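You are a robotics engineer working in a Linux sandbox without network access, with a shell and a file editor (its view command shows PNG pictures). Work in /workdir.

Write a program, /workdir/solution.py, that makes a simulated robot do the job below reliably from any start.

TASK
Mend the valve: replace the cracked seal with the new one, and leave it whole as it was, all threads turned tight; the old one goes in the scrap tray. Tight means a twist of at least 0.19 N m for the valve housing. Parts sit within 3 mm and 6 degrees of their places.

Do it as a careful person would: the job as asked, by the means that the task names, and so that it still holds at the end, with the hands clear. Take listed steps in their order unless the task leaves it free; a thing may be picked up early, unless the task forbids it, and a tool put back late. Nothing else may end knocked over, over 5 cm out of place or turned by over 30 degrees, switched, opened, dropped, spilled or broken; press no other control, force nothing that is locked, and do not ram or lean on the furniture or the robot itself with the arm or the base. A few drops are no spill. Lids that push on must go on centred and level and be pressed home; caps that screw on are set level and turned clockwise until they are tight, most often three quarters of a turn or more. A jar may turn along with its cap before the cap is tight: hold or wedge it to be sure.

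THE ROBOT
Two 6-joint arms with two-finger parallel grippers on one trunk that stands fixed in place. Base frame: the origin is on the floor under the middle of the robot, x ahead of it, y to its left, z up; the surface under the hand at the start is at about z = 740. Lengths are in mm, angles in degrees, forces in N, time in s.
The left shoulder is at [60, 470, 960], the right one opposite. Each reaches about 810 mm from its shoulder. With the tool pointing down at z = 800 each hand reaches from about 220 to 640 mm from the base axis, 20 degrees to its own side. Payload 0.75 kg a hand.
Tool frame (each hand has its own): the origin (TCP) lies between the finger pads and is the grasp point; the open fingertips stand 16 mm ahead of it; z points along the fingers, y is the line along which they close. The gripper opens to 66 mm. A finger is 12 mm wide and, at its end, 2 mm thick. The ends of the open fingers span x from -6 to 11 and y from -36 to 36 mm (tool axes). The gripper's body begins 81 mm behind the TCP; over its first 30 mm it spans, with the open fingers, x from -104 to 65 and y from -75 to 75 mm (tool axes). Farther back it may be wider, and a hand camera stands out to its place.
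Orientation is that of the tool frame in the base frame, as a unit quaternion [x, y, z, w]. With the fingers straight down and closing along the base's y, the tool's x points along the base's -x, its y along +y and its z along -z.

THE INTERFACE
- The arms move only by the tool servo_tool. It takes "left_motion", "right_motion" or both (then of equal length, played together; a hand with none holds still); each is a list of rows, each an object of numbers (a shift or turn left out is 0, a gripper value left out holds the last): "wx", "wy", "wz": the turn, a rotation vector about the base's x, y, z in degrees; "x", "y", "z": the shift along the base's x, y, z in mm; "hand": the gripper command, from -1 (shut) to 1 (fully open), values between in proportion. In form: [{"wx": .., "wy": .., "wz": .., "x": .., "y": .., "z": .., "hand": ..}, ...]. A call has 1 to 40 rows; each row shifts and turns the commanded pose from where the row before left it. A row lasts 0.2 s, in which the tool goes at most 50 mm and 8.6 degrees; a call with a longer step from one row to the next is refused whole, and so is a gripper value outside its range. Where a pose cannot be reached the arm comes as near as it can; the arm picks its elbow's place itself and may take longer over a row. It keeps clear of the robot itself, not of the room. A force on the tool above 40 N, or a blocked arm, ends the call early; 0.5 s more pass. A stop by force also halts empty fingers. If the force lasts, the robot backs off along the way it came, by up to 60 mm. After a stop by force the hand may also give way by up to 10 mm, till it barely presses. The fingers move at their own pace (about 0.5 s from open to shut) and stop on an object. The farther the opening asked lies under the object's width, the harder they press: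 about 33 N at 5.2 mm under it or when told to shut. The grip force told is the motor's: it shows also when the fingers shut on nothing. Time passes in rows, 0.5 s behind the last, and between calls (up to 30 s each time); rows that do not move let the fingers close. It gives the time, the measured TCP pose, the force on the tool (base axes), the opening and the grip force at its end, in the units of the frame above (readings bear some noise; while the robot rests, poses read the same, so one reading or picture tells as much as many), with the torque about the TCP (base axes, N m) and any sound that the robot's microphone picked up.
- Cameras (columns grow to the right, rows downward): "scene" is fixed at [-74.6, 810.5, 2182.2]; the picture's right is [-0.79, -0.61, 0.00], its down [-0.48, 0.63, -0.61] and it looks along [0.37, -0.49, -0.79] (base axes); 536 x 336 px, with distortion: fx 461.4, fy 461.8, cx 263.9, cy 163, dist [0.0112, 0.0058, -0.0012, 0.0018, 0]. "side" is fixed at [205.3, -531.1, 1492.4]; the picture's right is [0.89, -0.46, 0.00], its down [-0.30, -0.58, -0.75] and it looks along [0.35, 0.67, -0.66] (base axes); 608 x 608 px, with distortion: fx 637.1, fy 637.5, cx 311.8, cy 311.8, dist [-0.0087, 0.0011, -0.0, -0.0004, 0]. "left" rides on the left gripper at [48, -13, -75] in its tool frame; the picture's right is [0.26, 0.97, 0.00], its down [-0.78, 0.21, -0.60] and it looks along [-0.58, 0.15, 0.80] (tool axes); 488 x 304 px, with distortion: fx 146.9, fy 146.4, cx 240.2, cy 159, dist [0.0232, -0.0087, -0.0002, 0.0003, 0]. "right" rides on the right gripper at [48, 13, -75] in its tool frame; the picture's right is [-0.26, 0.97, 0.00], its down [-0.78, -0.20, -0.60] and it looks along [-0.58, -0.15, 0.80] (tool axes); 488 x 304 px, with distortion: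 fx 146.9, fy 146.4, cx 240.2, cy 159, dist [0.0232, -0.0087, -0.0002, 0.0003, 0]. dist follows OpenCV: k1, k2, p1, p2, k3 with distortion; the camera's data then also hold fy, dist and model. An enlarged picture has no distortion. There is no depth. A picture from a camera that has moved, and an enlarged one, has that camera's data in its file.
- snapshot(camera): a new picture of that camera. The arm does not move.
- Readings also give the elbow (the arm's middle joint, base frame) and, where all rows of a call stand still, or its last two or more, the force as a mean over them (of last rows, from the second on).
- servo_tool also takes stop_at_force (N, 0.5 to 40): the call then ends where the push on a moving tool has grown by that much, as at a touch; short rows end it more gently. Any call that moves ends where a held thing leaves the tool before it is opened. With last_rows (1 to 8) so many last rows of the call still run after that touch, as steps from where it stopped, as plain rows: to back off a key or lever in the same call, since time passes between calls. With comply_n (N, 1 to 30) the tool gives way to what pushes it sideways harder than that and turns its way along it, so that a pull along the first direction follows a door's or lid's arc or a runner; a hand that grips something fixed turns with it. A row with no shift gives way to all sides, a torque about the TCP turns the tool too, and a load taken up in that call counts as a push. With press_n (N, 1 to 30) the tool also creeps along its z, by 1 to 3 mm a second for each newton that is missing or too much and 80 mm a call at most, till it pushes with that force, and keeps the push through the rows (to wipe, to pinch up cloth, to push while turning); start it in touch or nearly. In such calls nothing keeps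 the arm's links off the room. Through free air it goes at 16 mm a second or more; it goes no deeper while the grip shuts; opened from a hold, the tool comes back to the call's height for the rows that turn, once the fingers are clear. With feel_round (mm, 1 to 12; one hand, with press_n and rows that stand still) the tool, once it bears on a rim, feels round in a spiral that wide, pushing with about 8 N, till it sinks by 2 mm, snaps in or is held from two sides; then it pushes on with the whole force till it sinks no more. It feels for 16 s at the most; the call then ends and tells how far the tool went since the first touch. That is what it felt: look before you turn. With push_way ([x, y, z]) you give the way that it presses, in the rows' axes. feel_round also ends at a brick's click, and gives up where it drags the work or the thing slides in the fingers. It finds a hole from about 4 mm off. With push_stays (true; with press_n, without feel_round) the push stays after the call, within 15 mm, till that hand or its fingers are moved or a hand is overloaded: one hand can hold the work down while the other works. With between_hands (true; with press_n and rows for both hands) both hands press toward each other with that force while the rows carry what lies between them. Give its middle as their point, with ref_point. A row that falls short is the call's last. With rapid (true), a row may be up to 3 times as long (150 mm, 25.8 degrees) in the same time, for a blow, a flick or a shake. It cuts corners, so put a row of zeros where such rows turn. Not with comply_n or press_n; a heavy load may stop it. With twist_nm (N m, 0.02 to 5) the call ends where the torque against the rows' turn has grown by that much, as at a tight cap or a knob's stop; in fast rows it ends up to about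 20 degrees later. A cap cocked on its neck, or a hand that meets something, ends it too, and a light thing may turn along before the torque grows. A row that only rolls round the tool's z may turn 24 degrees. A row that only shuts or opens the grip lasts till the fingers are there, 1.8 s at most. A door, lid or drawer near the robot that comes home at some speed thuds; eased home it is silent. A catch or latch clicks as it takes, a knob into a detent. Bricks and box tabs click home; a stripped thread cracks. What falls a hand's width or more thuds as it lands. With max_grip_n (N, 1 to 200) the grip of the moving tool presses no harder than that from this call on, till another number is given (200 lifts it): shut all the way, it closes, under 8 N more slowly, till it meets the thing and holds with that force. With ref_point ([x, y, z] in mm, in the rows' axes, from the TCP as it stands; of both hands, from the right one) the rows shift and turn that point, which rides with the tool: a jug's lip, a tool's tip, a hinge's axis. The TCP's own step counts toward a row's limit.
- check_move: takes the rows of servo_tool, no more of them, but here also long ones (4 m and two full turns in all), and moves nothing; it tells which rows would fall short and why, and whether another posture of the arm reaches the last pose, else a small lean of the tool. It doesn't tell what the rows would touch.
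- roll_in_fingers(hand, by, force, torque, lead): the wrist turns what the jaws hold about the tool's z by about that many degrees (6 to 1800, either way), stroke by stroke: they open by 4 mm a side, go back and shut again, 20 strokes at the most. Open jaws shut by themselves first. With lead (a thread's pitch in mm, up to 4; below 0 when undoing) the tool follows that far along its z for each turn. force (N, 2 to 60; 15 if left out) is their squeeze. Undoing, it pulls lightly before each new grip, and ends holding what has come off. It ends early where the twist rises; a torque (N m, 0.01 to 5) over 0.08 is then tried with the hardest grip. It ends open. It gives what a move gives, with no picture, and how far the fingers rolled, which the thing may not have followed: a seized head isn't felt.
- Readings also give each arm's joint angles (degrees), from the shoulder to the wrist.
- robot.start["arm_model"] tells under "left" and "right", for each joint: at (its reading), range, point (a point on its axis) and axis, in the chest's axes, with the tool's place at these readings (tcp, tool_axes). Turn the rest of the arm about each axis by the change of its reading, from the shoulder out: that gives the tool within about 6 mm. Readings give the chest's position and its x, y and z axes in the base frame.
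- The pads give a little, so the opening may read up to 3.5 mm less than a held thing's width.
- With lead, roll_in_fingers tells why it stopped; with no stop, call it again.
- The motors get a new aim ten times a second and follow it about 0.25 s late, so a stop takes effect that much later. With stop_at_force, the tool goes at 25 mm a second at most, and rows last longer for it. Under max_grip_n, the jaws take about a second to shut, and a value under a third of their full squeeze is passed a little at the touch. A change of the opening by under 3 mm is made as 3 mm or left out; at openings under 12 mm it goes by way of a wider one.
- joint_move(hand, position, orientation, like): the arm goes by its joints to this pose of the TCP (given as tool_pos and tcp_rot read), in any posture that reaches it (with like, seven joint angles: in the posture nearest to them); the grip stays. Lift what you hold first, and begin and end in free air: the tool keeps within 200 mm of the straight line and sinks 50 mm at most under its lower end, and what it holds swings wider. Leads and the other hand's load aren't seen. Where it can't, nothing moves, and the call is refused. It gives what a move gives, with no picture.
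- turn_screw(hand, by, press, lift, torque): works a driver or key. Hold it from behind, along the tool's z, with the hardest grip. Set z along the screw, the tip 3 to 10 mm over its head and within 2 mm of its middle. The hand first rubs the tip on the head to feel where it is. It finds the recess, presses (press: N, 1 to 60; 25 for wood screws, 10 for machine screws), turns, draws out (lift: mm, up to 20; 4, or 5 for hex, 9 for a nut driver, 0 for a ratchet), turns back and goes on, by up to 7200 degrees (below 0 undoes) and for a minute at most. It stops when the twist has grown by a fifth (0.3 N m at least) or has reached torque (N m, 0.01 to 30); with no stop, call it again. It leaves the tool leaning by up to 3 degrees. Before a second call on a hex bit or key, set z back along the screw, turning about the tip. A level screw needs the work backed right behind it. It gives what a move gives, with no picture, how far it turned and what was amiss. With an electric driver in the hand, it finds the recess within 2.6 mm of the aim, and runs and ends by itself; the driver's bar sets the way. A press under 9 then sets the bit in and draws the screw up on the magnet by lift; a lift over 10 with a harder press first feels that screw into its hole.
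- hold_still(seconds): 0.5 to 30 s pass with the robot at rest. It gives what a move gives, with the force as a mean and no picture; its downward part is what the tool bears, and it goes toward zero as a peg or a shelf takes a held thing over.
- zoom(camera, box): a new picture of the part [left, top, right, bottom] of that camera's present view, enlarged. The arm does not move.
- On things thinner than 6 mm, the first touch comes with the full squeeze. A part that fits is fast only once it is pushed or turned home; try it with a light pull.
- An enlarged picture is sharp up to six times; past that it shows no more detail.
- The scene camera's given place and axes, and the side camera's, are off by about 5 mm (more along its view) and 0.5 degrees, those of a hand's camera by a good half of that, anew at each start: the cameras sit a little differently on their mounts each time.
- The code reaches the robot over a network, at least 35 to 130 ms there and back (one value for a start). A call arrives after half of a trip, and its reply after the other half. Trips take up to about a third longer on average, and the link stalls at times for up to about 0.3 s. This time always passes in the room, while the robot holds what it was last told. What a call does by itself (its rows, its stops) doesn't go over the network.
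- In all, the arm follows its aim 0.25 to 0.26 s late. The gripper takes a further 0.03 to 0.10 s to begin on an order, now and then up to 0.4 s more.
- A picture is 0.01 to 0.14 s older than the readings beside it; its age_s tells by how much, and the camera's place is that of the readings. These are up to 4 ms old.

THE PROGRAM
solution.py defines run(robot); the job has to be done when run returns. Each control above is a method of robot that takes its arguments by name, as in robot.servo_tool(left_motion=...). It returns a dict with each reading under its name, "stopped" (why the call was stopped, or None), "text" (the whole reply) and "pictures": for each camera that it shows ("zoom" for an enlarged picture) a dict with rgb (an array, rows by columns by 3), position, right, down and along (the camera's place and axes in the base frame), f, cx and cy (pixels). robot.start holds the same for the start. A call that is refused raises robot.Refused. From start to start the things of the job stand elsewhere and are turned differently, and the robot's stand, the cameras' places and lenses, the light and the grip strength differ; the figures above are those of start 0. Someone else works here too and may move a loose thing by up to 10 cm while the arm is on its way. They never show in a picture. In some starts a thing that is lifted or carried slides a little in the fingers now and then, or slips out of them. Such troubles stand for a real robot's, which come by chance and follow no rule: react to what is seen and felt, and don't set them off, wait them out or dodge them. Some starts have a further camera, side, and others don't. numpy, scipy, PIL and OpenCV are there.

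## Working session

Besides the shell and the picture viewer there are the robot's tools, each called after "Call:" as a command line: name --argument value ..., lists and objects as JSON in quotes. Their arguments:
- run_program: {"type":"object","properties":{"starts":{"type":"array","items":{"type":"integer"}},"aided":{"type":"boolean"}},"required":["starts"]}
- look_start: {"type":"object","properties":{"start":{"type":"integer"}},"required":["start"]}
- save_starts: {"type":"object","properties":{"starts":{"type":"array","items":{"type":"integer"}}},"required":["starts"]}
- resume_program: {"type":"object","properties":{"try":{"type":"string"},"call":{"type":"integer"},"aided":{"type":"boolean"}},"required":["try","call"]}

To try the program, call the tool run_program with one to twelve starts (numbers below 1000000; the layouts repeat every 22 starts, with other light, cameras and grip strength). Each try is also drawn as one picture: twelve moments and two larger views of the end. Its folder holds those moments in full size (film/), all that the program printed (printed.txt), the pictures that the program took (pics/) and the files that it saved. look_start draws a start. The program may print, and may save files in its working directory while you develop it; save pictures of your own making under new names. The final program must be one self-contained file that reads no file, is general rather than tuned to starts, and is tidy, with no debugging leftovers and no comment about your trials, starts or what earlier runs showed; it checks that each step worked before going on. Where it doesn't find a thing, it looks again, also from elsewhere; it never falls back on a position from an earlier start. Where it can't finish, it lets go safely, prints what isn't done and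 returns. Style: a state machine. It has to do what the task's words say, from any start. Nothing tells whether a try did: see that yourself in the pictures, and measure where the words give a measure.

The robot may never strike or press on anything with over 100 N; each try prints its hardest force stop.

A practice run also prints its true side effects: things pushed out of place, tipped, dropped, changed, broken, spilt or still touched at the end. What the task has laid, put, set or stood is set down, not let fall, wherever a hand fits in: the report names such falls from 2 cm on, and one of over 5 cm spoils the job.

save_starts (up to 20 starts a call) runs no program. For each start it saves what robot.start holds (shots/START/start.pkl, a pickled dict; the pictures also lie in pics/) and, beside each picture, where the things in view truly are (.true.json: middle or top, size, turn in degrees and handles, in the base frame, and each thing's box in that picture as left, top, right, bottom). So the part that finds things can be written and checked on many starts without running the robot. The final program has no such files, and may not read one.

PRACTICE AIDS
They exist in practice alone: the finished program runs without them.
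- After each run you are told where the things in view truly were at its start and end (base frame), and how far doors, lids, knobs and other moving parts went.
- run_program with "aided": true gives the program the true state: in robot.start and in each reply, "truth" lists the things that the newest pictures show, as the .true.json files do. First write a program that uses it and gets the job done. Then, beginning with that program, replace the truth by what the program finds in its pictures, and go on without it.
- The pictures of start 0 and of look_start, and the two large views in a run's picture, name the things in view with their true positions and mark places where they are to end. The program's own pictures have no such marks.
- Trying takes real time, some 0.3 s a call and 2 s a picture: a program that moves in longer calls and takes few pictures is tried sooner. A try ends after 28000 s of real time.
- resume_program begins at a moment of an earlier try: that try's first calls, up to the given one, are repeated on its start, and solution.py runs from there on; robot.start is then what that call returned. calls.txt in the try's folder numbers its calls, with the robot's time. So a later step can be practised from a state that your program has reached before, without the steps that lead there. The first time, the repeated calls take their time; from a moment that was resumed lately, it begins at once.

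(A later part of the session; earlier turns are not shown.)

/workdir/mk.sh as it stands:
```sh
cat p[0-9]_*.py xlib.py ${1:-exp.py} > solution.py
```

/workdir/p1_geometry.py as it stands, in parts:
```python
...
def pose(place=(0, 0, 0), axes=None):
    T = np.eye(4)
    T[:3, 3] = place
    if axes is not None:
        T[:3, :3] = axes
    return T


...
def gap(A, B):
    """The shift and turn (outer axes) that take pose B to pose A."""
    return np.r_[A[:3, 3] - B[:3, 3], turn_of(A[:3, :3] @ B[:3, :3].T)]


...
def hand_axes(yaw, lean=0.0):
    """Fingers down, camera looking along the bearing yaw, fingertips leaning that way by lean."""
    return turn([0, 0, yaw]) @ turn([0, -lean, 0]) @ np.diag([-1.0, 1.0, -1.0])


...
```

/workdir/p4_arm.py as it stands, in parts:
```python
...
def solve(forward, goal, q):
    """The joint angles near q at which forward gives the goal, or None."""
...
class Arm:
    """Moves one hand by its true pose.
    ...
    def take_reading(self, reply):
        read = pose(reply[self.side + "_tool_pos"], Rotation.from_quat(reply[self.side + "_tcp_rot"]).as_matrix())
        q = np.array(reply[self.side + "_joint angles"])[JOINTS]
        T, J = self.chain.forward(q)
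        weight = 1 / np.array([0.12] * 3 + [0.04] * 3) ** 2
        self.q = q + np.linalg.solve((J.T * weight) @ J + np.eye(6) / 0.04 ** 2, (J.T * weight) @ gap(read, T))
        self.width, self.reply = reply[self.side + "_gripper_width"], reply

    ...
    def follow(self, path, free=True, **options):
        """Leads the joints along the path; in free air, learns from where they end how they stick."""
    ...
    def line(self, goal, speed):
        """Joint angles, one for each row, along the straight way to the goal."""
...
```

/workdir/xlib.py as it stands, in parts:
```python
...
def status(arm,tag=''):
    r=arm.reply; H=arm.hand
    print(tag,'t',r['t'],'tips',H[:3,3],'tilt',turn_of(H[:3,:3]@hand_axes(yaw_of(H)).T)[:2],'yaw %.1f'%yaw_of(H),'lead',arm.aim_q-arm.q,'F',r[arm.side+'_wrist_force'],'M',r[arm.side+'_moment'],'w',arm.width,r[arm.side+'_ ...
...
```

```bash
cd /workdir && cat p3_things.py p4_arm.py xlib.py exp.py dev.py
```

```text
# ---------------------------------------------------------------- the things of the job

TABLE = 740.0
HERE = np.eye(4)


def both_fingers(points):
    return [Block("black", np.array(points, float) * [1, side, 1]) for side in (1, -1)]


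# The hand's frame is the tool's, moved to the middle between the fingertips.
TIPS = pose([3.6, 0, 16])
FINGER_ENDS = both_fingers([(x, y, 0) for x in (-5, 5) for y in (0.1, 1.7)]
                           + [(15.1, 6, -54), (15.7, 25.2, -54), (-24.3, 5.4, -54), (-24, 22, -54)])
KNUCKLES = both_fingers([(x, y, z) for x, z in ((15, -54), (19, -60), (21, -72), (16, -84), (-32, -84), (-30, -66))
                         for y in (6, 27)])


def fingers(shapes, width):
    return [(shape, pose([0, side * width / 2, 0])) for shape, side in zip(shapes, (1, -1))]


BASE = [(slab("wood", 62, 62, 3, [(0, 0, 1.1), (0, 19.8, 1.4)]), HERE),
        (Turned("grey", [(0, 19.8), (42.1, 19.8), (42.1, 25.8, 0.8), (0, 25.8)]), HERE)]
PISTON = Turned("white", [(0, 47), (12.6, 47), (12.6, 135), (0, 135)])


class Part:
    def __init__(self, name, colour, seat, outline):
        self.name, self.colour, self.seat = name, colour, seat
        self.body = [(Turned(colour, outline), HERE)]


HOUSING = Part("valve housing", "white", 26, [(26, 0), (29.4, 0, 0.5), (29.4, 76), (26, 76)])
LID = Part("housing lid", "grey", 96, [(13.5, 0), (25, 0), (25, 6), (29.3, 6), (29.3, 18, 2), (13.5, 18)])
FUNNEL = Part("overflow funnel", "green", 125,
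              [(0, 0), (9, 0), (9, 10), (12.6, 10), (12.6, 25), (19, 34.2), (19, 38, 0.8), (0, 38)])


# ---------------------------------------------------------------- the arms

JOINTS = [0, 1, 3, 4, 5, 6]


def cross_matrix(v):
    return np.cross(np.eye(3), v)


def carried(offset):
    """Maps a shift and turn about one point to those about a point at this offset from it."""
    M = np.eye(6)
    M[:3, 3:] = -np.radians(cross_matrix(offset))
    return M


class Chain:
    """An arm's kinematics as its motors read them."""

    def __init__(self, start, side):
        model, chest = start["arm_model"][side], np.array(start["chest position"])
        self.at, self.range = np.array(model["at"])[JOINTS], np.array(model["range"])[JOINTS]
        self.points, self.axes = np.array(model["point"])[JOINTS] + chest, unit(np.array(model["axis"])[JOINTS])
        self.tool = pose(model["tcp"] + chest, Rotation.from_matrix(np.transpose(model["tool_axes"])).as_matrix())

    def forward(self, q):
        """The tool's pose, and its shift and turn for a degree of each joint."""
        T, points, axes = np.eye(4), [], []
        for point, axis, R in zip(self.points, self.axes, turn(self.axes * (q - self.at)[:, None])):
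            points.append(apply(T, point))
            axes.append(T[:3, :3] @ axis)
            T = T @ pose(point - R @ point, R)
        T = T @ self.tool
        return T, np.vstack([np.radians(np.cross(axes, T[:3, 3] - points)).T, np.transpose(axes)])


def solve(forward, goal, q):
    """The joint angles near q at which forward gives the goal, or None."""
    for _ in range(40):
        T, J = forward(q)
        miss = gap(goal, T)
        if np.abs(miss).max() < 0.005:
            return q
        step = np.linalg.solve(J.T @ J + 1e-4 * np.eye(6), J.T @ miss)
        q = q + step * min(1, 15 / np.abs(step).max())
    return None


class Arm:
    """Moves one hand by its true pose.

    The true pose is the read one plus errors that a Kalman filter learns from pictures: joint offsets, sag,
    offsets of the hand and of the mount, and a rest that holds only near the last picture's posture.
    Each joint sticks within a band of its command, so commands lead by the band's edge.
    """

    ERRORS = np.r_[[2.5] * 6, [0.6] * 3, [3] * 3, [1] * 3, [8, 8, 3, 0.5, 0.5, 1], [0.8] * 3, [0.2] * 3]

    def __init__(self, robot, side):
        self.robot, self.side, self.chain = robot, side, Chain(robot.start, side)
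        self.shoulder = self.chain.points[1]
        self.take_reading(robot.start)
        self.aim_q, self.aim = self.q, self.chain.forward(self.q)[0]
        self.band = np.outer([-1, 1], [0.16, 1.0, 0.27, 0.27, 0.25, 0.25])
        self.eye_read = self.eye = inv(self.chain.tool @ TIPS) @ View(robot.start["pictures"][side]).read
        self.errors, self.doubt, self.seen_q = np.zeros(27), np.diag(self.ERRORS ** 2), self.q
        self.picture_size = robot.start["pictures"][side]["rgb"].shape[1::-1]
        self.lens = View(robot.start["pictures"][side])

    def take_reading(self, reply):
        read = pose(reply[self.side + "_tool_pos"], Rotation.from_quat(reply[self.side + "_tcp_rot"]).as_matrix())
        q = np.array(reply[self.side + "_joint angles"])[JOINTS]
        T, J = self.chain.forward(q)
        weight = 1 / np.array([0.12] * 3 + [0.04] * 3) ** 2
        self.q = q + np.linalg.solve((J.T * weight) @ J + np.eye(6) / 0.04 ** 2, (J.T * weight) @ gap(read, T))
        self.width, self.reply = reply[self.side + "_gripper_width"], reply

    # The true pose.

    def nearness(self, q):
        return np.exp(-np.sum(((q - self.seen_q) / [20, 20, 25, 20, 25, 50]) ** 2))

    def model(self, q):
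        """The hand's true pose, and its rates by the joints and by the errors."""
        e, near = self.errors, self.nearness(q)
        sag = np.zeros((6, 3))
        sag[[1, 2, 4], [0, 1, 2]] = self.chain.forward(q)[1][2, [1, 2, 4]] / 8
        tool, J = self.chain.forward(q + e[:6] + sag @ e[6:9])
        T = tool @ TIPS @ pose(e[9:12], turn(e[12:15]))
        J = carried(T[:3, 3] - tool[:3, 3]) @ J
        mount = carried(T[:3, 3] - self.shoulder)
        T = nudged(T, mount @ e[15:21] + near * e[21:])
        return T, J, np.hstack([J, J @ sag, np.kron(np.eye(2), T[:3, :3]), mount, near * np.eye(6)])

    @property
    def hand(self):
        return self.model(self.q)[0]

    def learn(self, view, fit, place):
        """Takes in that the picture shows a thing, which stands at place, as fit tells."""
        near = self.nearness(view.q)
        fade = np.r_[np.ones(21), [0.95 * near] * 6]
        self.errors, self.seen_q = self.errors * fade, view.q
        self.doubt = self.doubt * np.outer(fade, fade) + np.diag((1 - fade ** 2) * self.ERRORS ** 2)
        seen = place @ inv(fit.T) @ inv(self.eye)
        G = np.kron(np.eye(2), (seen @ self.eye)[:3, :3].T) @ carried(place[:3, 3] - seen[:3, 3])
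        noise = 6 * np.linalg.inv(G.T @ fit.info @ G) + np.diag([0.1] * 3 + [0.03] * 3) ** 2
        before = self.errors
        for _ in range(3):
            T, _, A = self.model(view.q)
            gain = self.doubt @ A.T @ np.linalg.inv(A @ self.doubt @ A.T + noise)
            self.errors = before + gain @ (gap(seen, T) + A @ (self.errors - before))
        self.doubt = self.doubt - gain @ A @ self.doubt
        view.camera = self.model(view.q)[0] @ self.eye

    # Looking.

    def look(self, points=None):
        """A picture from the hand's camera, enlarged to hold these points if any are given."""
        if points is None:
            view = View(self.robot.snapshot(camera=self.side)["pictures"][self.side])
        else:
            uv = self.lens.project(apply(inv(self.hand @ self.eye), points))
            view = zoom(self.robot, self.side, uv, self.picture_size)
        view.q = solve(self.chain.forward, view.read @ inv(TIPS @ self.eye_read), self.q)
        view.q = self.q if view.q is None else view.q
        view.camera = self.model(view.q)[0] @ self.eye
        view.hide([(shape, inv(self.eye) @ T) for shapes in (FINGER_ENDS, KNUCKLES)
                   for shape, T in fingers(shapes, self.width)], 0.008)
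        return view

    def find_fingers(self):
        """Finds where the camera sits on the hand from where it sees the open fingers."""
        view = self.look(apply(self.hand, [(x, y, z) for x in (-12, 12) for y in (-42, 42) for z in (6, -15)]))
        view.hidden[:] = 0
        view.hide([(shape, inv(self.eye) @ T) for shape, T in fingers(KNUCKLES, self.width)], 0.15)
        fit = Fit(view, fingers(FINGER_ENDS, self.width), inv(self.eye), [3, 3, 3, 0.2, 0.2, 0.2], (), (24, 16, 10, 6, 4, 3))
        if fit.share > 0.7:
            self.eye = inv(fit.T)
        return fit.share > 0.7

    # Moving.

    def joints_for(self, goal, q=None):
        return solve(lambda q: self.model(q)[:2], goal, self.q if q is None else q)

    def send(self, aims, grip=None, **options):
        """Commands these joint angles, one row each; tells why the call stopped early, if it did."""
        rows = []
        for q in aims:
            T = self.chain.forward(q)[0]
            rows.append(dict(zip(("x", "y", "z", "wx", "wy", "wz"), map(float, gap(T, self.aim)))))
            self.aim, self.aim_q = T, q
            if grip is not None:
                rows[-1]["hand"] = float(np.clip(grip / 33 - 1, -1, 1))
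        self.take_reading(self.robot.servo_tool(**{self.side + "_motion": rows}, **options))
        return self.reply["stopped"]

    def follow(self, path, free=True, **options):
        """Leads the joints along the path; in free air, learns from where they end how they stick."""
        start, lead, way, aims = self.q, self.aim_q - self.q, np.zeros(6), []
        last = start
        for q in path:
            moves = np.abs(q - last) > 0.02
            way, last = np.where(moves, np.sign(q - last), way), np.where(moves, q, last)
            aims.append(np.where(way == 0, self.aim_q, q + np.where(way > 0, self.band[1], self.band[0])))
        stopped = self.send(aims, **options)
        if free and not stopped:
            short = path[-1] - self.q
            far = np.abs(self.q - start) > 1.5
            self.band += 0.7 * short * np.array([(way < 0) | far, (way > 0) | far])
        return stopped

    def line(self, goal, speed):
        """Joint angles, one for each row, along the straight way to the goal."""
        start = self.hand
        way = gap(goal, start)
        rows = max(np.linalg.norm(way[:3]) / (0.2 * speed), np.linalg.norm(way[3:]) / min(0.1 * speed, 5.5))
        count = int(np.clip(1.3 * rows + 2, 2, 40))
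        u = np.arange(1, count + 1) / count
        path = [self.q]
        for share in u - 0.3 * np.sin(2 * np.pi * u) / (2 * np.pi):
            path.append(self.joints_for(nudged(start, share * way), path[-1]))
        return path[1:]

    def move(self, goal, speed=120, **options):
        return self.follow(self.line(goal, speed), **options)

    def settle(self, goal, within=0.4, tries=6):
        for i in range(tries):
            miss = gap(goal, self.hand)
            if np.linalg.norm(miss[:2]) < within and abs(miss[2]) < 3 * within and np.abs(miss[3:]).max() < within:
                return i
            self.move(goal, 20)
        return tries


def zoom(robot, camera, uv, size):
    """An enlarged picture of the box round these pixels."""
    size = np.array(size)
    low, high = uv.min(0), uv.max(0)
    half = np.clip((high - low).astype(float) / size, 1 / 6, 1).max() * size / 2
    middle = np.clip((low + high) / 2, half, size - half)
    box = np.round(np.r_[middle - half, middle + half]).astype(int)
    return View(robot.zoom(camera=camera, box=box.tolist())["pictures"]["zoom"])


import pickle
np.set_printoptions(precision=2,suppress=True,linewidth=200)
def ring(W,r,zs): return apply(W,[(r*np.cos(a),r*np.sin(a),z) for a in np.arange(8)*np.pi/4+np.pi/4 for z in zs])
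def valve_body(parts): return BASE+[(PISTON,HERE)]+[(s,raised(T,p.seat)) for p in parts for s,T in p.body]
LOG=[]
def see_valve(arm,W,parts,wide=False,others=(),extra=None):
    pts=np.vstack([ring(W,95 if not wide else 125,[0]),ring(W,25,[165])]+([extra] if extra is not None else []))
    view=arm.look(pts); h0=arm.hand
    fit=Fit(view,valve_body(parts),inv(view.camera)@W,[20,20,20,5,5,5] if wide else [5,5,5,1.5,1.5,1.5],others,(35,25,16,10,6,4,3) if wide else (10,6,4,3))
    if fit.share>.5: arm.learn(view,fit,W)
    print('  see share %.2f n %d corr'%(fit.share,fit.count),gap(arm.hand,h0))
    LOG.append(dict(rgb=view.rgb,f=view.f,c=view.c,hidden=view.hidden,T=fit.T,camera=view.camera,W=W,parts=[p.name for p in parts],eye=arm.eye,width=arm.width))
    return view,fit
def status(arm,tag=''):
    r=arm.reply; H=arm.hand
    print(tag,'t',r['t'],'tips',H[:3,3],'tilt',turn_of(H[:3,:3]@hand_axes(yaw_of(H)).T)[:2],'yaw %.1f'%yaw_of(H),'lead',arm.aim_q-arm.q,'F',r[arm.side+'_wrist_force'],'M',r[arm.side+'_moment'],'w',arm.width,r[arm.side+'_finger_force'],r['stopped'],[l for l in r['text'].split('\n') if 'sound' in l or 'hear' in l])
def truth(r,*names): print('  truth',[(t['name'],t['centre'],t['yaw'],t['tilt']) for t in r.get('truth',[]) if any(n in t['name'] for n in names) and 'centre' in t])
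def run(robot):
    V=[t for t in robot.start['truth'] if t['name']=='valve housing'][0]['centre']; W=pose([V[0],V[1],740]); V=W[:3,3]
    a=Arm(robot,'left'); parts=[HOUSING,LID,FUNNEL]
    a.move(pose(V+[-50,0,220],hand_axes(0))); print(a.find_fingers(),gap(a.eye,a.eye_read)); see_valve(a,W,parts,True); status(a)
    for off,yaw,lean in (([-90,90,130],-40,0),([-80,-50,160],30,15),([0,0,190],0,0)):
        a.move(pose(V+off,hand_axes(yaw,lean))); see_valve(a,W,parts); status(a)
    rng=np.random.default_rng(0)
    for i in range(16):
        G=pose(V+[0,0,190]+rng.normal(size=3)*(10 if i%4==0 else 1.5),hand_axes(0)) if i%4==0 else nudged(G,np.r_[rng.normal(size=3)*1.5,0,0,0])
        a.move(G,40); out=[gap(a.hand,G)]
        for k in range(4): a.move(G,20); out.append(gap(a.hand,G))
        print(i,' | '.join(str(o[:5]) for o in out)); 
        if i%4==3: print('band',a.band.ravel()); see_valve(a,W,parts)
    G=pose(V+[-100,80,140],hand_axes(0)); a.move(G); a.settle(G)
    for z in list(range(-10,-100,-10))+list(range(-80,1,10)):
        a.move(raised(G,z),40); print(z,gap(a.hand,raised(G,z)),a.aim_q-a.q)
    for z in (-90,0,-90,0):
        a.move(raised(G,z),40); print(z,gap(a.hand,raised(G,z)),a.aim_q-a.q)
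import numpy as np, cv2, json, pickle, glob, sys, os, time
np.set_printoptions(precision=2,suppress=True,linewidth=200)
def load_lib(*parts):
    ns={}
    for f in sorted(glob.glob('/workdir/p[0-9]_*.py')):
        if not parts or int(os.path.basename(f)[1]) in parts: exec(compile(open(f).read(),f,'exec'),ns)
    return ns
def load_pic(path):
    d=json.load(open(path[:-4]+'.json'))
    d['rgb']=cv2.imread(path)[:,:,::-1].copy()
    return d
def sheet(ims,cols,path,scale=1,labels=None):
    h=max(i.shape[0] for i in ims);w=max(i.shape[1] for i in ims)
    out=np.zeros(((len(ims)+cols-1)//cols*h,cols*w,3),np.uint8)
    for k,i in enumerate(ims):
        i=np.ascontiguousarray(i)
        if labels: i=i.copy(); cv2.putText(i,str(labels[k]),(4,16),0,0.55,(255,255,0),1,cv2.LINE_AA)
        out[k//cols*h:k//cols*h+i.shape[0],k%cols*w:k%cols*w+i.shape[1]]=i
    if scale!=1: out=cv2.resize(out,None,fx=scale,fy=scale,interpolation=cv2.INTER_AREA if scale<1 else cv2.INTER_CUBIC)
    cv2.imwrite(path,out[:,:,::-1])
def draw(view,fits,scale=2):
    im=cv2.resize(view.rgb,None,fx=scale,fy=scale,interpolation=cv2.INTER_CUBIC)
    if view.hidden.any():
        cs,_=cv2.findContours(cv2.resize(view.hidden,None,fx=scale,fy=scale,interpolation=cv2.INTER_NEAREST),cv2.RETR_LIST,cv2.CHAIN_APPROX_NONE); cv2.drawContours(im,cs,-1,(0,200,200),1)
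    for f in fits if isinstance(fits,list) else [fits]:
        if f is None or not hasattr(f,'marks'): continue
        for u,g in zip(f.marks,f.good):
            cv2.circle(im,tuple(int(v) for v in ((u+.5)*scale-.5)*16),14,(255,0,255) if g else (255,255,0),-1,cv2.LINE_AA,4)
    return im
```

View /workdir/start0/pics/000_side.png

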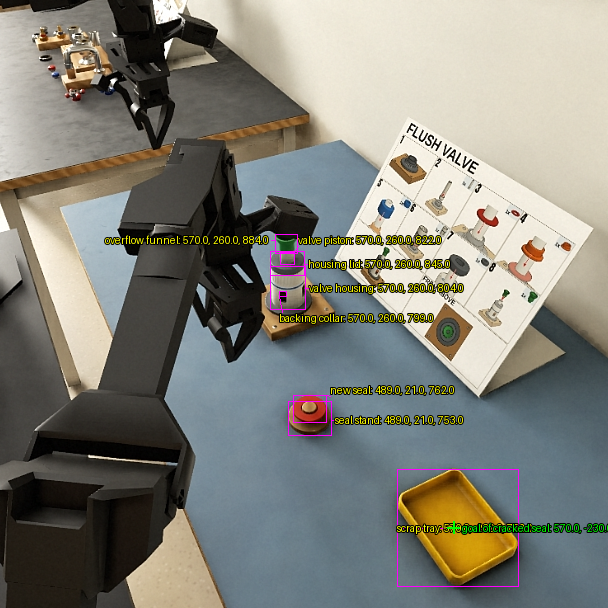

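```bash
cd /workdir && cat runs/007_start0/printed.txt | cut -c1-330 | head -60; ls runs; ls runs/007_start0 runs/007_start0/pics
```

```text
True [ 1.82 -2.   -1.45  0.05 -0.05 -0.31]
  see share 0.90 n 262 corr [ 0.73 -2.83  0.07  0.24 -2.65  1.01]
 t 3.1 tips [515.87 256.04 952.11] tilt [ 0.37 -1.72] yaw 0.9 lead [-0.07  1.07 -1.93 -0.01  0.95  0.17] F [-17.8, 8.4, -5.1] M [-0.06, -0.33, 0.02] w 66.0 0.1 None []
  see share 0.90 n 289 corr [-1.05  0.2  -0.35  0.25 -0.12 -0.12]
 t 6.2 tips [480.62 350.02 870.5 ] tilt [-0.3   0.23] yaw -40.1 lead [ 0.18 -1.29 -0.16 -0.95 -0.34  0.35] F [15.9, -5.0, -1.2] M [0.05, 0.39, 0.02] w 66.0 0.0 None []
  see share 0.90 n 304 corr [-0.69 -0.97  0.17  0.06 -0.31 -0.1 ]
 t 10.5 tips [488.51 210.5  897.61] tilt [  8.54 -13.91] yaw 29.8 lead [-0.18  0.82 -1.63  0.59  0.71 -0.17] F [-13.5, 10.0, -2.0] M [-0.32, -0.23, -0.06] w 66.0 0.0 None []
  see share 0.93 n 270 corr [-0.03  0.28 -0.22  0.01  0.01 -0.03]
 t 13.0 tips [568.77 257.42 927.38] tilt [-0.7   0.02] yaw -0.1 lead [-0.28  1.36 -2.9   0.34  1.8  -0.41] F [-26.0, 9.3, -6.3] M [-0.05, -0.35, 0.09] w 66.0 0.1 None []
0 [ 0.01  1.76 -0.56 -0.02 -0.22] | [-0.72 -0.47 -0.33 -0.42  0.26] | [-0.    0.39 -0.4   0.09  0.06] | [ 0.   -0.03 -0.38 -0.12 -0.06] | [-0.18  0.14 -0.    0.    0.16]
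1 [ 0.09  0.64 -0.49 -0.01  0.13] | [-0.28 -0.56 -0.93  0.34 -0.08] | [ 0.05  0.59  1.08  0.19 -0.21] | [ 0.14 -0.01  0.28 -0.12 -0.13] | [ 0.31  0.43  0.2  -0.13 -0.11]
2 [0.45 1.03 0.49 0.1  0.06] | [-1.03  0.35  1.16 -0.12  0.43] | [-1.05 -0.06  1.61  0.19  0.24] | [ 0.97  1.67 -2.47 -0.25 -0.15] | [ 0.5   1.18  3.79 -0.24 -0.19]
3 [ 0.42 -0.84  3.38 -0.03 -0.16] | [-0.8  -0.51 -3.02  0.19  0.3 ] | [ 1.1  -1.1  10.84 -0.17 -0.55] | [-0.83  0.72 -9.02  0.12  0.24] | [ 0.36 -0.54  2.38  0.   -0.03]
band [-0.13 -1.03 -3.39 -0.06  0.49 -0.08  0.15  1.52 -0.83  0.07  2.04  0.3 ]
  see share 0.94 n 271 corr [-0.09  0.01  0.    0.    0.03 -0.03]
4 [-1.1  -1.68 -5.84  0.08  0.61] | [-5.17  1.51 -2.13  0.46  1.34] | [ 5.8  -1.95  6.9  -0.55 -1.37] | [-5.66  2.81 -6.89  0.45  1.25] | [ 3.92 -2.39  6.59 -0.16 -0.85]
5 [-3.48  2.14 -6.91  0.68  1.05] | [ 5.52 -2.92  6.31 -0.63 -1.25] | [-4.77  1.95 -5.81  0.29  0.78] | [ 4.63 -2.11  6.69 -0.56 -1.19] | [-5.53  2.79 -7.63  0.62  1.33]
6 [ 3.93 -1.37  4.64 -0.37 -0.9 ] | [-4.36  1.84 -5.9   0.35  1.05] | [ 5.25 -2.37  8.73 -0.64 -1.35] | [-3.47  1.25 -7.43  0.22  0.77] | [ 5.17 -2.21  5.55 -0.59 -1.13]
7 [-3.84  2.43 -4.03  0.42  0.66] | [ 4.57 -1.79  6.86 -0.49 -0.84] | [-6.27  2.66 -7.63  0.7   1.35] | [ 5.99 -2.24  8.68 -0.54 -1.54] | [-5.43  2.67 -7.02  0.53  1.35]
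band [-0.14 -1.23 -3.41 -0.02  1.06 -0.06  0.06  0.85 -0.85  0.07  0.93  0.16]
  see share 0.90 n 255 corr [ 0.41  0.17 -0.22 -0.01  0.04  0.03]
8 [ 3.31 -0.58  6.81 -0.39 -1.38] | [-4.54  2.45 -8.47  0.62  1.31] | [ 3.78 -0.97  4.1  -0.44 -1.03] | [-3.32  0.95 -6.09  0.37  0.87] | [ 3.7  -1.63  7.93 -0.65 -1.22]
9 [-3.    0.97 -6.92  0.21  0.97] | [ 4.09 -2.05  7.92 -0.69 -1.23] | [-4.3   1.26 -3.47  0.51  1.15] | [ 4.35 -2.02  2.02 -0.38 -1.29] | [-3.14  1.57 -6.8   0.48  0.92]
10 [ 5.59 -2.86  9.98 -0.72 -1.74] | [-3.1   1.45 -1.84  0.28  0.89] | [ 3.01 -1.01  6.14 -0.37 -0.9 ] | [-3.89  2.06 -8.95  0.57  1.17] | [ 3.04 -1.62  9.62 -0.55 -0.95]
11 [-3.25  2.53 -5.01  0.31  0.87] | [ 3.87 -0.23  5.18 -0.27 -1.23] | [-2.2   0.96 -2.74  0.3   0.39] | [ 2.9  -1.69  8.5  -0.46 -1.12] | [-3.17  0.24 -5.11  0.13  0.86]
band [-0.08 -0.02 -4.74 -0.18  1.68 -0.06  0.06  1.48 -2.47  0.11  1.81  0.1 ]
  see share 0.94 n 260 corr [-0.02 -0.04  0.22  0.01 -0.04 -0.01]
12 [-0.19  1.46 -7.88  0.45  1.  ] | [-0.93 -0.55 -2.71  0.15  0.4 ] | [-0.19 -0.58 -0.46  0.07  0.01] | [ 0.49 -0.02  0.2  -0.12 -0.14] | [ 3.8  -1.57  5.96 -0.5  -1.11]
13 [ 1.43  0.04  8.82 -0.49 -1.27] | [ 0.53 -0.2   5.72 -0.14 -0.44] | [-0.8  -0.57 -2.52 -0.05  0.19] | [-0.24  0.26 -3.62  0.32  0.4 ] | [ 0.81 -0.06  1.86  0.08  0.07]
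14 [-0.04  0.43 -3.13  0.19  0.36] | [-0.22 -0.64 -1.43 -0.02 -0.12] | [ 0.58 -1.11  4.95 -0.33 -0.4 ] | [-2.8   0.44 -7.39  0.17  0.77] | [ 3.05 -0.98  5.39 -0.38 -0.97]
15 [-0.06  1.59  1.43 -0.03 -0.17] | [-0.2   0.44  2.08  0.06 -0.29] | [ 0.55 -0.63  3.13 -0.24 -0.44] | [ 2.13 -0.81  1.38 -0.12 -0.34] | [-0.77  0.73 -0.14  0.19  0.33]
band [-0.06 -1.01 -4.   -0.09  1.44 -0.12  0.04  1.46 -2.25  0.04  1.71  0.1 ]
  see share 0.93 n 274 corr [ 0.15 -0.14  0.06 -0.02  0.01 -0.01]
-10 [ 3.94 -1.07  5.45 -0.15 -0.73 -0.08] [ 0.17  1.22 -1.31  0.12  0.25  0.23]
-20 [-2.36 -0.73 -0.49 -0.18  0.11 -0.01] [ 0.11  1.43 -1.02 -0.12  0.56  0.26]
-30 [-1.12 -0.48 -0.55 -0.15  0.15 -0.04] [-0.01  1.39 -1.05 -0.39  0.55  0.38]
-40 [-0.11  0.43 -0.35  0.19  0.16 -0.16] [-0.02  1.25 -0.86 -0.17  0.32  0.41]
-50 [ 0.62 -0.1  -0.28  0.01  0.27  0.03] [ 0.04  1.   -0.47 -0.14 -0.02  0.44]
-60 [-0.37 -0.29  0.48 -0.06 -0.02 -0.02] [ 0.15  1.2  -0.69 -0.28  0.11  0.46]
-70 [-1.13 -0.16 -0.87 -0.06  0.02  0.07] [-0.04  1.23 -0.98 -0.33  0.36  0.39]
-80 [-0.03 -0.47  0.72 -0.1  -0.18  0.26] [-0.07  1.4  -1.05 -0.37  0.47 -0.05]
-90 [ 0.86  0.34 -0.44  0.17 -0.18  0.09] [-0.09  1.25 -0.94 -0.08  0.56 -0.26]
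-80 [ 2.61  0.    0.99  0.1  -0.2   0.06] [-0.05 -1.11 -1.38  0.07  0.74 -0.31]
-70 [ 2.18 -0.23  0.82 -0.22 -0.4  -0.39] [ 0.25 -1.04 -0.79 -0.09  1.07  0.27]
-60 [-0.38 -0.07  0.53 -0.    0.26  0.12] [ 0.24 -1.08 -1.36 -0.26  0.61  0.36]
-50 [ 0.17 -0.61  0.44 -0.03 -0.1   0.  ] [ 0.15 -1.02 -1.41 -0.22  0.76  0.03]
-40 [-0.17 -0.24  0.24 -0.01 -0.1  -0.19] [-0.11 -0.94 -1.52 -0.2   0.86  0.19]
-30 [ 0.18  0.5  -0.3   0.04  0.13  0.16] [-0.02 -1.08 -1.36 -0.06  0.67  0.28]
-20 [ 0.44  0.21 -0.22 -0.07  0.09  0.21] [ 0.33 -1.17 -1.25 -0.16  0.63  0.07]
-10 [-0.15 -0.42 -0.39 -0.07 -0.25  0.01] [ 0.24 -0.99 -1.59 -0.22  1.08  0.03]
0 [-0.17 -0.32 -0.06  0.03  0.07  0.03] [-0.09 -1.08 -1.44 -0.21  0.86 -0.04]
-90 [ 1.3   0.22 -0.13 -0.14 -0.51 -0.15] [-0.01  1.39 -1.07 -0.2   0.51  0.18]
0 [-0.92 -2.05  0.9   0.25  0.34  0.06] [-0.09 -1.14 -1.2  -0.08  0.67 -0.16]
-90 [ 0.98 -0.64 -1.01 -0.19 -0.27 -0.02] [-0.02  1.15 -0.75 -0.19  0.31  0.23]
0 [-1.87  0.91  0.71  0.07  0.24  0.14] [ 0.01 -0.92 -1.61 -0.23  0.95 -0.11]
003_start0
004_start0
005_start0
006_start1
006_start13
006_start15
007_start0
007_start13
runs/007_start0:
calls.txt
film
film.png
pics
printed.txt
solution.py

runs/007_start0/pics:
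000_left.json
000_left.png
000_right.json
000_right.png
000_scene.json
000_scene.png
000_side.json
000_side.png
002_zoom.json
002_zoom.png
003_zoom.json
003_zoom.png
006_zoom.json
006_zoom.png
008_zoom.json
008_zoom.png
011_zoom.json
011_zoom.png
035_zoom.json
035_zoom.png
061_zoom.json
061_zoom.png
087_zoom.json
087_zoom.png
112_zoom.json
112_zoom.png
```

```bash
cd /workdir && cat > exp.py <<'EOF'
def run(robot):
    V=[t for t in robot.start['truth'] if t['name']=='valve housing'][0]['centre']; V=np.array([V[0],V[1],740.])
    a=Arm(robot,'left'); a.band=np.outer([-1,1],[0.16,1.0,0.27,0.27,0.25,0.25])
    G=pose(V+[-80,0,220],hand_axes(0)); q=solve(a.chain.forward,G,a.q)
    r=robot.joint_move(hand='left',position=G[:3,3].tolist(),orientation=Rotation.from_matrix(G[:3,:3]).as_quat().tolist())
    print(r['text']); a.take_reading(r); a.aim,a.aim_q=G,q; status(a)
    rng=np.random.default_rng(0); log=[]
    for off in ([0,0,190],[-100,80,110],[-150,-100,60],[-20,0,200],[-200,-200,100]):
        for i in range(8):
            G=pose(V+off+rng.normal(size=3)*[6,12,10],hand_axes(rng.normal()*6,rng.normal()*3))
            q0=a.q; path=a.line(G,100 if i==0 else 40); a.follow(path,free=False)
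            log.append(dict(q0=q0,path=np.array(path),aim=a.aim_q,q=a.q,F=a.reply['left_wrist_force'],M=a.reply['left_moment'],miss=gap(a.hand,G)))
            print(gap(a.hand,G),a.aim_q-a.q,np.sign(path[-1]-path[-3]))
    pickle.dump((log,a.chain.__dict__),open('log.pkl','wb'))
EOF
sh mk.sh
```

```text
(no output)
```

Call:
run_program --starts '[0]' --aided true

```text
start 0: the program crashed; ended at 72 s after 38 calls; force stops 0; side effects: none; picture: runs/008_start0/film.png
truly, at the start (base frame, mm): valve piston middle [570.0, 260.0, 822.0], turned -90.0 degrees; new seal middle [489.0, 21.0, 762.0], turned -112.0 degrees; backing collar middle [570.0, 260.0, 799.0], turned -90.0 degrees; valve housing middle [570.0, 260.0, 804.0], turned -90.0 degrees; housing lid middle [570.0, 260.0, 845.0], turned -90.0 degrees; overflow funnel middle [570.0, 260.0, 884.0], turned -90.0 degrees; scrap top [570.0, -230.0, 744.0], turned -90.0 degrees; seal stand middle [489.0, 21.0, 753.0], turned -112.0 degrees; scrap tray middle [570.0, -230.0, 752.0], turned -90.0 degrees
truly, at the end (base frame, mm): valve piston middle [570.0, 260.0, 822.0], turned -90.0 degrees; new seal middle [489.0, 21.0, 762.0], turned -112.0 degrees; backing collar middle [570.0, 260.0, 799.0], turned -90.0 degrees; valve housing middle [570.0, 260.0, 804.0], turned -90.0 degrees; housing lid middle [570.0, 260.0, 845.0], turned -90.0 degrees; overflow funnel middle [570.0, 260.0, 884.0], turned -90.0 degrees; scrap top [570.0, -230.0, 744.0], turned -90.0 degrees; seal stand middle [489.0, 21.0, 753.0], turned -112.0 degrees; scrap tray middle [570.0, -230.0, 752.0], turned -90.0 degrees
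 1. -1.]
[-3.01  3.53 -8.52  0.79  0.88 -0.16] [-0.09 -1.87 -0.05 -0.25 -0.24  0.47] [-1. -1.  1. -1. -1.  1.]
[ -3.34   4.4  -11.3    1.04   1.23   0.15] [-0.01 -2.3   0.06 -0.27 -0.35  0.25] [-1. -1.  1. -1. -1.  1.]
[ -3.02   0.45 -15.93   0.41   1.52   0.26] [-0.16  0.11 -1.76  0.08  1.06 -0.51] [-1.  1. -1.  1.  1. -1.]
[ -2.61   0.46 -16.43   0.76   1.81  -0.03] [ 0.11 -0.39 -0.97  0.21  0.37  0.23] [ 1.  1. -1.  1.  1.  1.]
[ -1.51   2.3  -16.77   0.86   1.77   0.09] [-0.04 -2.55 -0.24 -0.17 -0.16  0.28] [-1. -1.  1. -1. -1.  1.]
[ -1.17   1.1  -17.12   0.48   1.97  -0.04] [ 0.02 -2.75  0.11 -0.01 -0.35 -0.03] [-1. -1.  1.  1. -1. -1.]
[ -2.43   1.43 -15.01   0.97   1.86   0.11] [ 0.13 -0.52 -0.46 -0.09 -0.14  0.12] [ 1.  1. -1. -1.  1.  1.]
[ -2.17   3.14 -16.96   1.1    1.9    0.13] [ 0.3  -2.53 -0.21 -0.11 -0.42 -0.24] [ 1. -1.  1. -1. -1. -1.]
[ -0.96  -0.33 -10.11   0.22   0.94  -0.25] [-0.17 -1.91 -0.6   0.1   0.54 -0.  ] [-1. -1. -1.  1.  1. -1.]
[ -2.35   1.5  -14.6    0.71   1.73  -0.08] [-0.11 -0.24 -0.97  0.29  0.32 -0.12] [-1.  1. -1.  1.  1. -1.]
[ -3.78   5.3  -14.01   1.41   1.11  -0.12] [ 0.2  -0.16 -1.   -0.37 -0.14  0.44] [ 1.  1. -1. -1. -1.  1.]
[-3.24  2.96 -4.08  0.67  0.73  0.03] [-0.17 -1.21 -0.72  0.05 -0.06  0.3 ] [-1. -1. -1.  1.  1.  1.]
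[ -3.9    3.65 -11.     1.21   0.96   0.22] [-0.25 -1.9  -0.85  0.24  0.18 -0.54] [-1. -1. -1.  1.  1. -1.]
[ -2.2   19.75 -22.71   2.24  -0.1    9.5 ] [ 0.81  1.77 -6.29  1.52  3.74 -9.49] [ 1.  1. -1.  1.  1. -1.]
Traceback (most recent call last):
  File "solution.py", line 614, in run
    q0=a.q; path=a.line(G,100 if i==0 else 40); a.follow(path,free=False)
                                                ~~~~~~~~^^^^^^^^^^^^^^^^^
  File "solution.py", line 546, in follow
    stopped = self.send(aims, **options)
  File "solution.py", line 535, in send
    self.take_reading(self.robot.servo_tool(**{self.side + "_motion": rows}, **options))
                      ~~~~~~~~~~~~~~~~~~~~~^^^^^^^^^^^^^^^^^^^^^^^^^^^^^^^^^^^^^^^^^^^^
Refused: row 1 steps farther than a row can; nothing moved
```

```bash
cd /workdir && cat runs/008_start0/printed.txt | cut -c1-250 | head -60; tail -5 runs/008_start0/calls.txt | cut -c1-600
```

```text
t: 1.2
left_tool_pos: [486.5, 263.5, 954.7]
left_tcp_rot: [0.001, 1.0, 0.004, -0.009]
left_wrist_force: [-13.3, 7.5, -2.3]
left_moment: [0.22, 0.3, -0.04]
left_gripper_width: 66.0
left_finger_force: 0.1
left_joint angles: [25.8, 25.5, 0.0, 74.3, 0.0, 81.6, 25.7]
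left_elbow: [224.9, 390.0, 1205.0]
right_tool_pos: [352.8, -31.2, 1022.8]
right_tcp_rot: [-0.001, 1.0, -0.006, -0.005]
right_wrist_force: [-6.7, -9.6, -5.3]
right_moment: [0.16, -0.09, 0.0]
right_gripper_width: 66.0
right_finger_force: 0.1
right_joint angles: [56.3, 40.3, 0.0, 35.8, 0.0, 104.8, 56.1]
right_elbow: [193.1, -271.2, 1150.0]
chest position: [-0.1, 0.2, 959.8]
chest axes: [[1.0, 0.0, 0.0], [0.0, 1.0, 0.0], [0.0, 0.0, 1.0]]
 t 1.2 tips [482.67 263.65 938.81] tilt [0.52 1.1 ] yaw -0.1 lead [ 0.2  -0.1  -0.86 -0.01 -0.25  0.31] F [-13.3, 7.5, -2.3] M [0.22, 0.3, -0.04] w 66.0 0.1 None []
[ -2.66   0.39 -15.49   0.56   1.8   -0.26] [-0.17 -0.27 -0.92  0.12  0.29 -0.01] [-1.  1. -1.  1.  1. -1.]
[ -2.48   0.72 -17.66   0.51   2.11  -0.28] [-0.09 -0.58 -0.82  0.04  0.21  0.06] [-1.  1. -1.  1.  1. -1.]
[ -3.77  -0.06 -19.3    0.6    2.11   0.05] [ 0.1  -2.76 -0.25  0.04 -0.15  0.14] [ 1. -1.  1. -1. -1.  1.]
[ -2.12  -0.09 -19.34   0.91   2.16  -0.03] [ 0.08 -3.27  0.73 -0.3  -0.79  0.2 ] [ 1. -1.  1. -1. -1.  1.]
[ -3.31   0.88 -18.22   0.34   2.02  -0.01] [-0.04 -2.48 -0.53 -0.14  0.02 -0.09] [-1. -1.  1.  1. -1. -1.]
[ -3.35   0.41 -16.13   0.61   1.67   0.13] [ 0.1  -0.14 -1.25  0.17  0.6  -0.44] [ 1.  1. -1.  1.  1. -1.]
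[ -2.61   1.01 -19.36   1.09   1.8    0.07] [-0.29 -2.65 -0.43  0.03  0.03  0.05] [-1. -1.  1. -1. -1.  1.]
[ -2.57   1.38 -19.09   1.     1.81  -0.14] [ 0.11 -2.6  -0.41 -0.09 -0.03  0.33] [ 1. -1.  1. -1. -1.  1.]
[-3.8   0.71 -9.67  0.3   1.41 -0.08] [-0.16 -2.15 -0.02  0.17 -0.24 -0.12] [-1. -1.  1.  1. -1. -1.]
[-3.21  0.8  -9.71  0.5   1.24 -0.25] [ 0.08 -2.14 -0.01 -0.12 -0.15  0.34] [ 1. -1.  1. -1. -1.  1.]
[ -5.78   0.93 -11.58   0.42   1.44   0.15] [ 0.07 -0.06 -1.08  0.18  0.62 -0.44] [ 1.  1. -1.  1.  1. -1.]
[ -4.06   2.08 -10.66   0.67   1.45  -0.24] [-0.17 -2.23 -0.07 -0.01 -0.27 -0.14] [-1. -1.  1. -1. -1. -1.]
[-3.4   1.82 -9.87  0.64  1.35 -0.26] [ 0.16 -2.16  0.02 -0.09 -0.32  0.43] [ 1. -1.  1. -1. -1.  1.]
[ -4.88   0.58 -10.43   0.37   1.72   0.21] [-0.2  -0.24 -0.61  0.18  0.08  0.04] [-1.  1. -1.  1.  1.  1.]
[-3.83  1.28 -9.46  0.5   1.29 -0.05] [ 0.12 -2.06 -0.06 -0.15 -0.24 -0.3 ] [ 1. -1.  1. -1. -1. -1.]
[-3.65  1.41 -9.99  0.64  1.58  0.07] [ 0.13 -2.33  0.26 -0.19 -0.62  0.12] [ 1. -1.  1. -1. -1.  1.]
[ -6.18   3.96 -13.13   1.     1.34   0.29] [ 0.1  -0.18 -1.03  0.12  0.53 -0.02] [ 1.  1. -1.  1.  1.  1.]
[ -4.53   3.08 -13.53   1.44   1.24  -0.23] [-0.04 -2.61  0.21  0.05 -0.46  0.12] [ 1. -1.  1. -1. -1.  1.]
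[ -4.89   3.31 -11.58   0.91   1.39   0.07] [-0.14 -0.32  0.03  0.06  0.16 -0.18] [-1.  1.  1.  1.  1. -1.]
[ -6.24   4.31 -12.14   0.76   1.35   0.23] [-0.1   0.04 -1.24 -0.04  0.65 -0.26] [-1.  1. -1.  1.  1. -1.]
[ -4.32   4.13 -12.75   1.22   1.35   0.06] [ 0.18 -2.5   0.15 -0.19 -0.45  0.17] [ 1. -1.  1. -1. -1.  1.]
[-4.17  3.31 -8.09  0.58  1.03 -0.03] [ 0.24 -1.66 -0.87 -0.04  0.36  0.02] [ 1. -1. -1.  1.  1. -1.]
[-3.01  3.53 -8.52  0.79  0.88 -0.16] [-0.09 -1.87 -0.05 -0.25 -0.24  0.47] [-1. -1.  1. -1. -1.  1.]
[ -3.34   4.4  -11.3    1.04   1.23   0.15] [-0.01 -2.3   0.06 -0.27 -0.35  0.25] [-1. -1.  1. -1. -1.  1.]
[ -3.02   0.45 -15.93   0.41   1.52   0.26] [-0.16  0.11 -1.76  0.08  1.06 -0.51] [-1.  1. -1.  1.  1. -1.]
[ -2.61   0.46 -16.43   0.76   1.81  -0.03] [ 0.11 -0.39 -0.97  0.21  0.37  0.23] [ 1.  1. -1.  1.  1.  1.]
[ -1.51   2.3  -16.77   0.86   1.77   0.09] [-0.04 -2.55 -0.24 -0.17 -0.16  0.28] [-1. -1.  1. -1. -1.  1.]
[ -1.17   1.1  -17.12   0.48   1.97  -0.04] [ 0.02 -2.75  0.11 -0.01 -0.35 -0.03] [-1. -1.  1.  1. -1. -1.]
[ -2.43   1.43 -15.01   0.97   1.86   0.11] [ 0.13 -0.52 -0.46 -0.09 -0.14  0.12] [ 1.  1. -1. -1.  1.  1.]
[ -2.17   3.14 -16.96   1.1    1.9    0.13] [ 0.3  -2.53 -0.21 -0.11 -0.42 -0.24] [ 1. -1.  1. -1. -1. -1.]
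[ -0.96  -0.33 -10.11   0.22   0.94  -0.25] [-0.17 -1.91 -0.6   0.1   0.54 -0.  ] [-1. -1. -1.  1.  1. -1.]
[ -2.35   1.5  -14.6    0.71   1.73  -0.08] [-0.11 -0.24 -0.97  0.29  0.32 -0.12] [-1.  1. -1.  1.  1. -1.]
[ -3.78   5.3  -14.01   1.41   1.11  -0.12] [ 0.2  -0.16 -1.   -0.37 -0.14  0.44] [ 1.  1. -1. -1. -1.  1.]
[-3.24  2.96 -4.08  0.67  0.73  0.03] [-0.17 -1.21 -0.72  0.05 -0.06  0.3 ] [-1. -1. -1.  1.  1.  1.]
[ -3.9    3.65 -11.     1.21   0.96   0.22] [-0.25 -1.9  -0.85  0.24  0.18 -0.54] [-1. -1. -1.  1.  1. -1.]
[ -2.2   19.75 -22.71   2.24  -0.1    9.5 ] [ 0.81  1.77 -6.29  1.52  3.74 -9.49] [ 1.  1. -1.  1.  1. -1.]
Traceback (most recent call last):
33 63.2 s servo_tool
34 67.8 s servo_tool
35 69.3 s servo_tool
36 71.1 s servo_tool
37 72.2 s servo_tool
```

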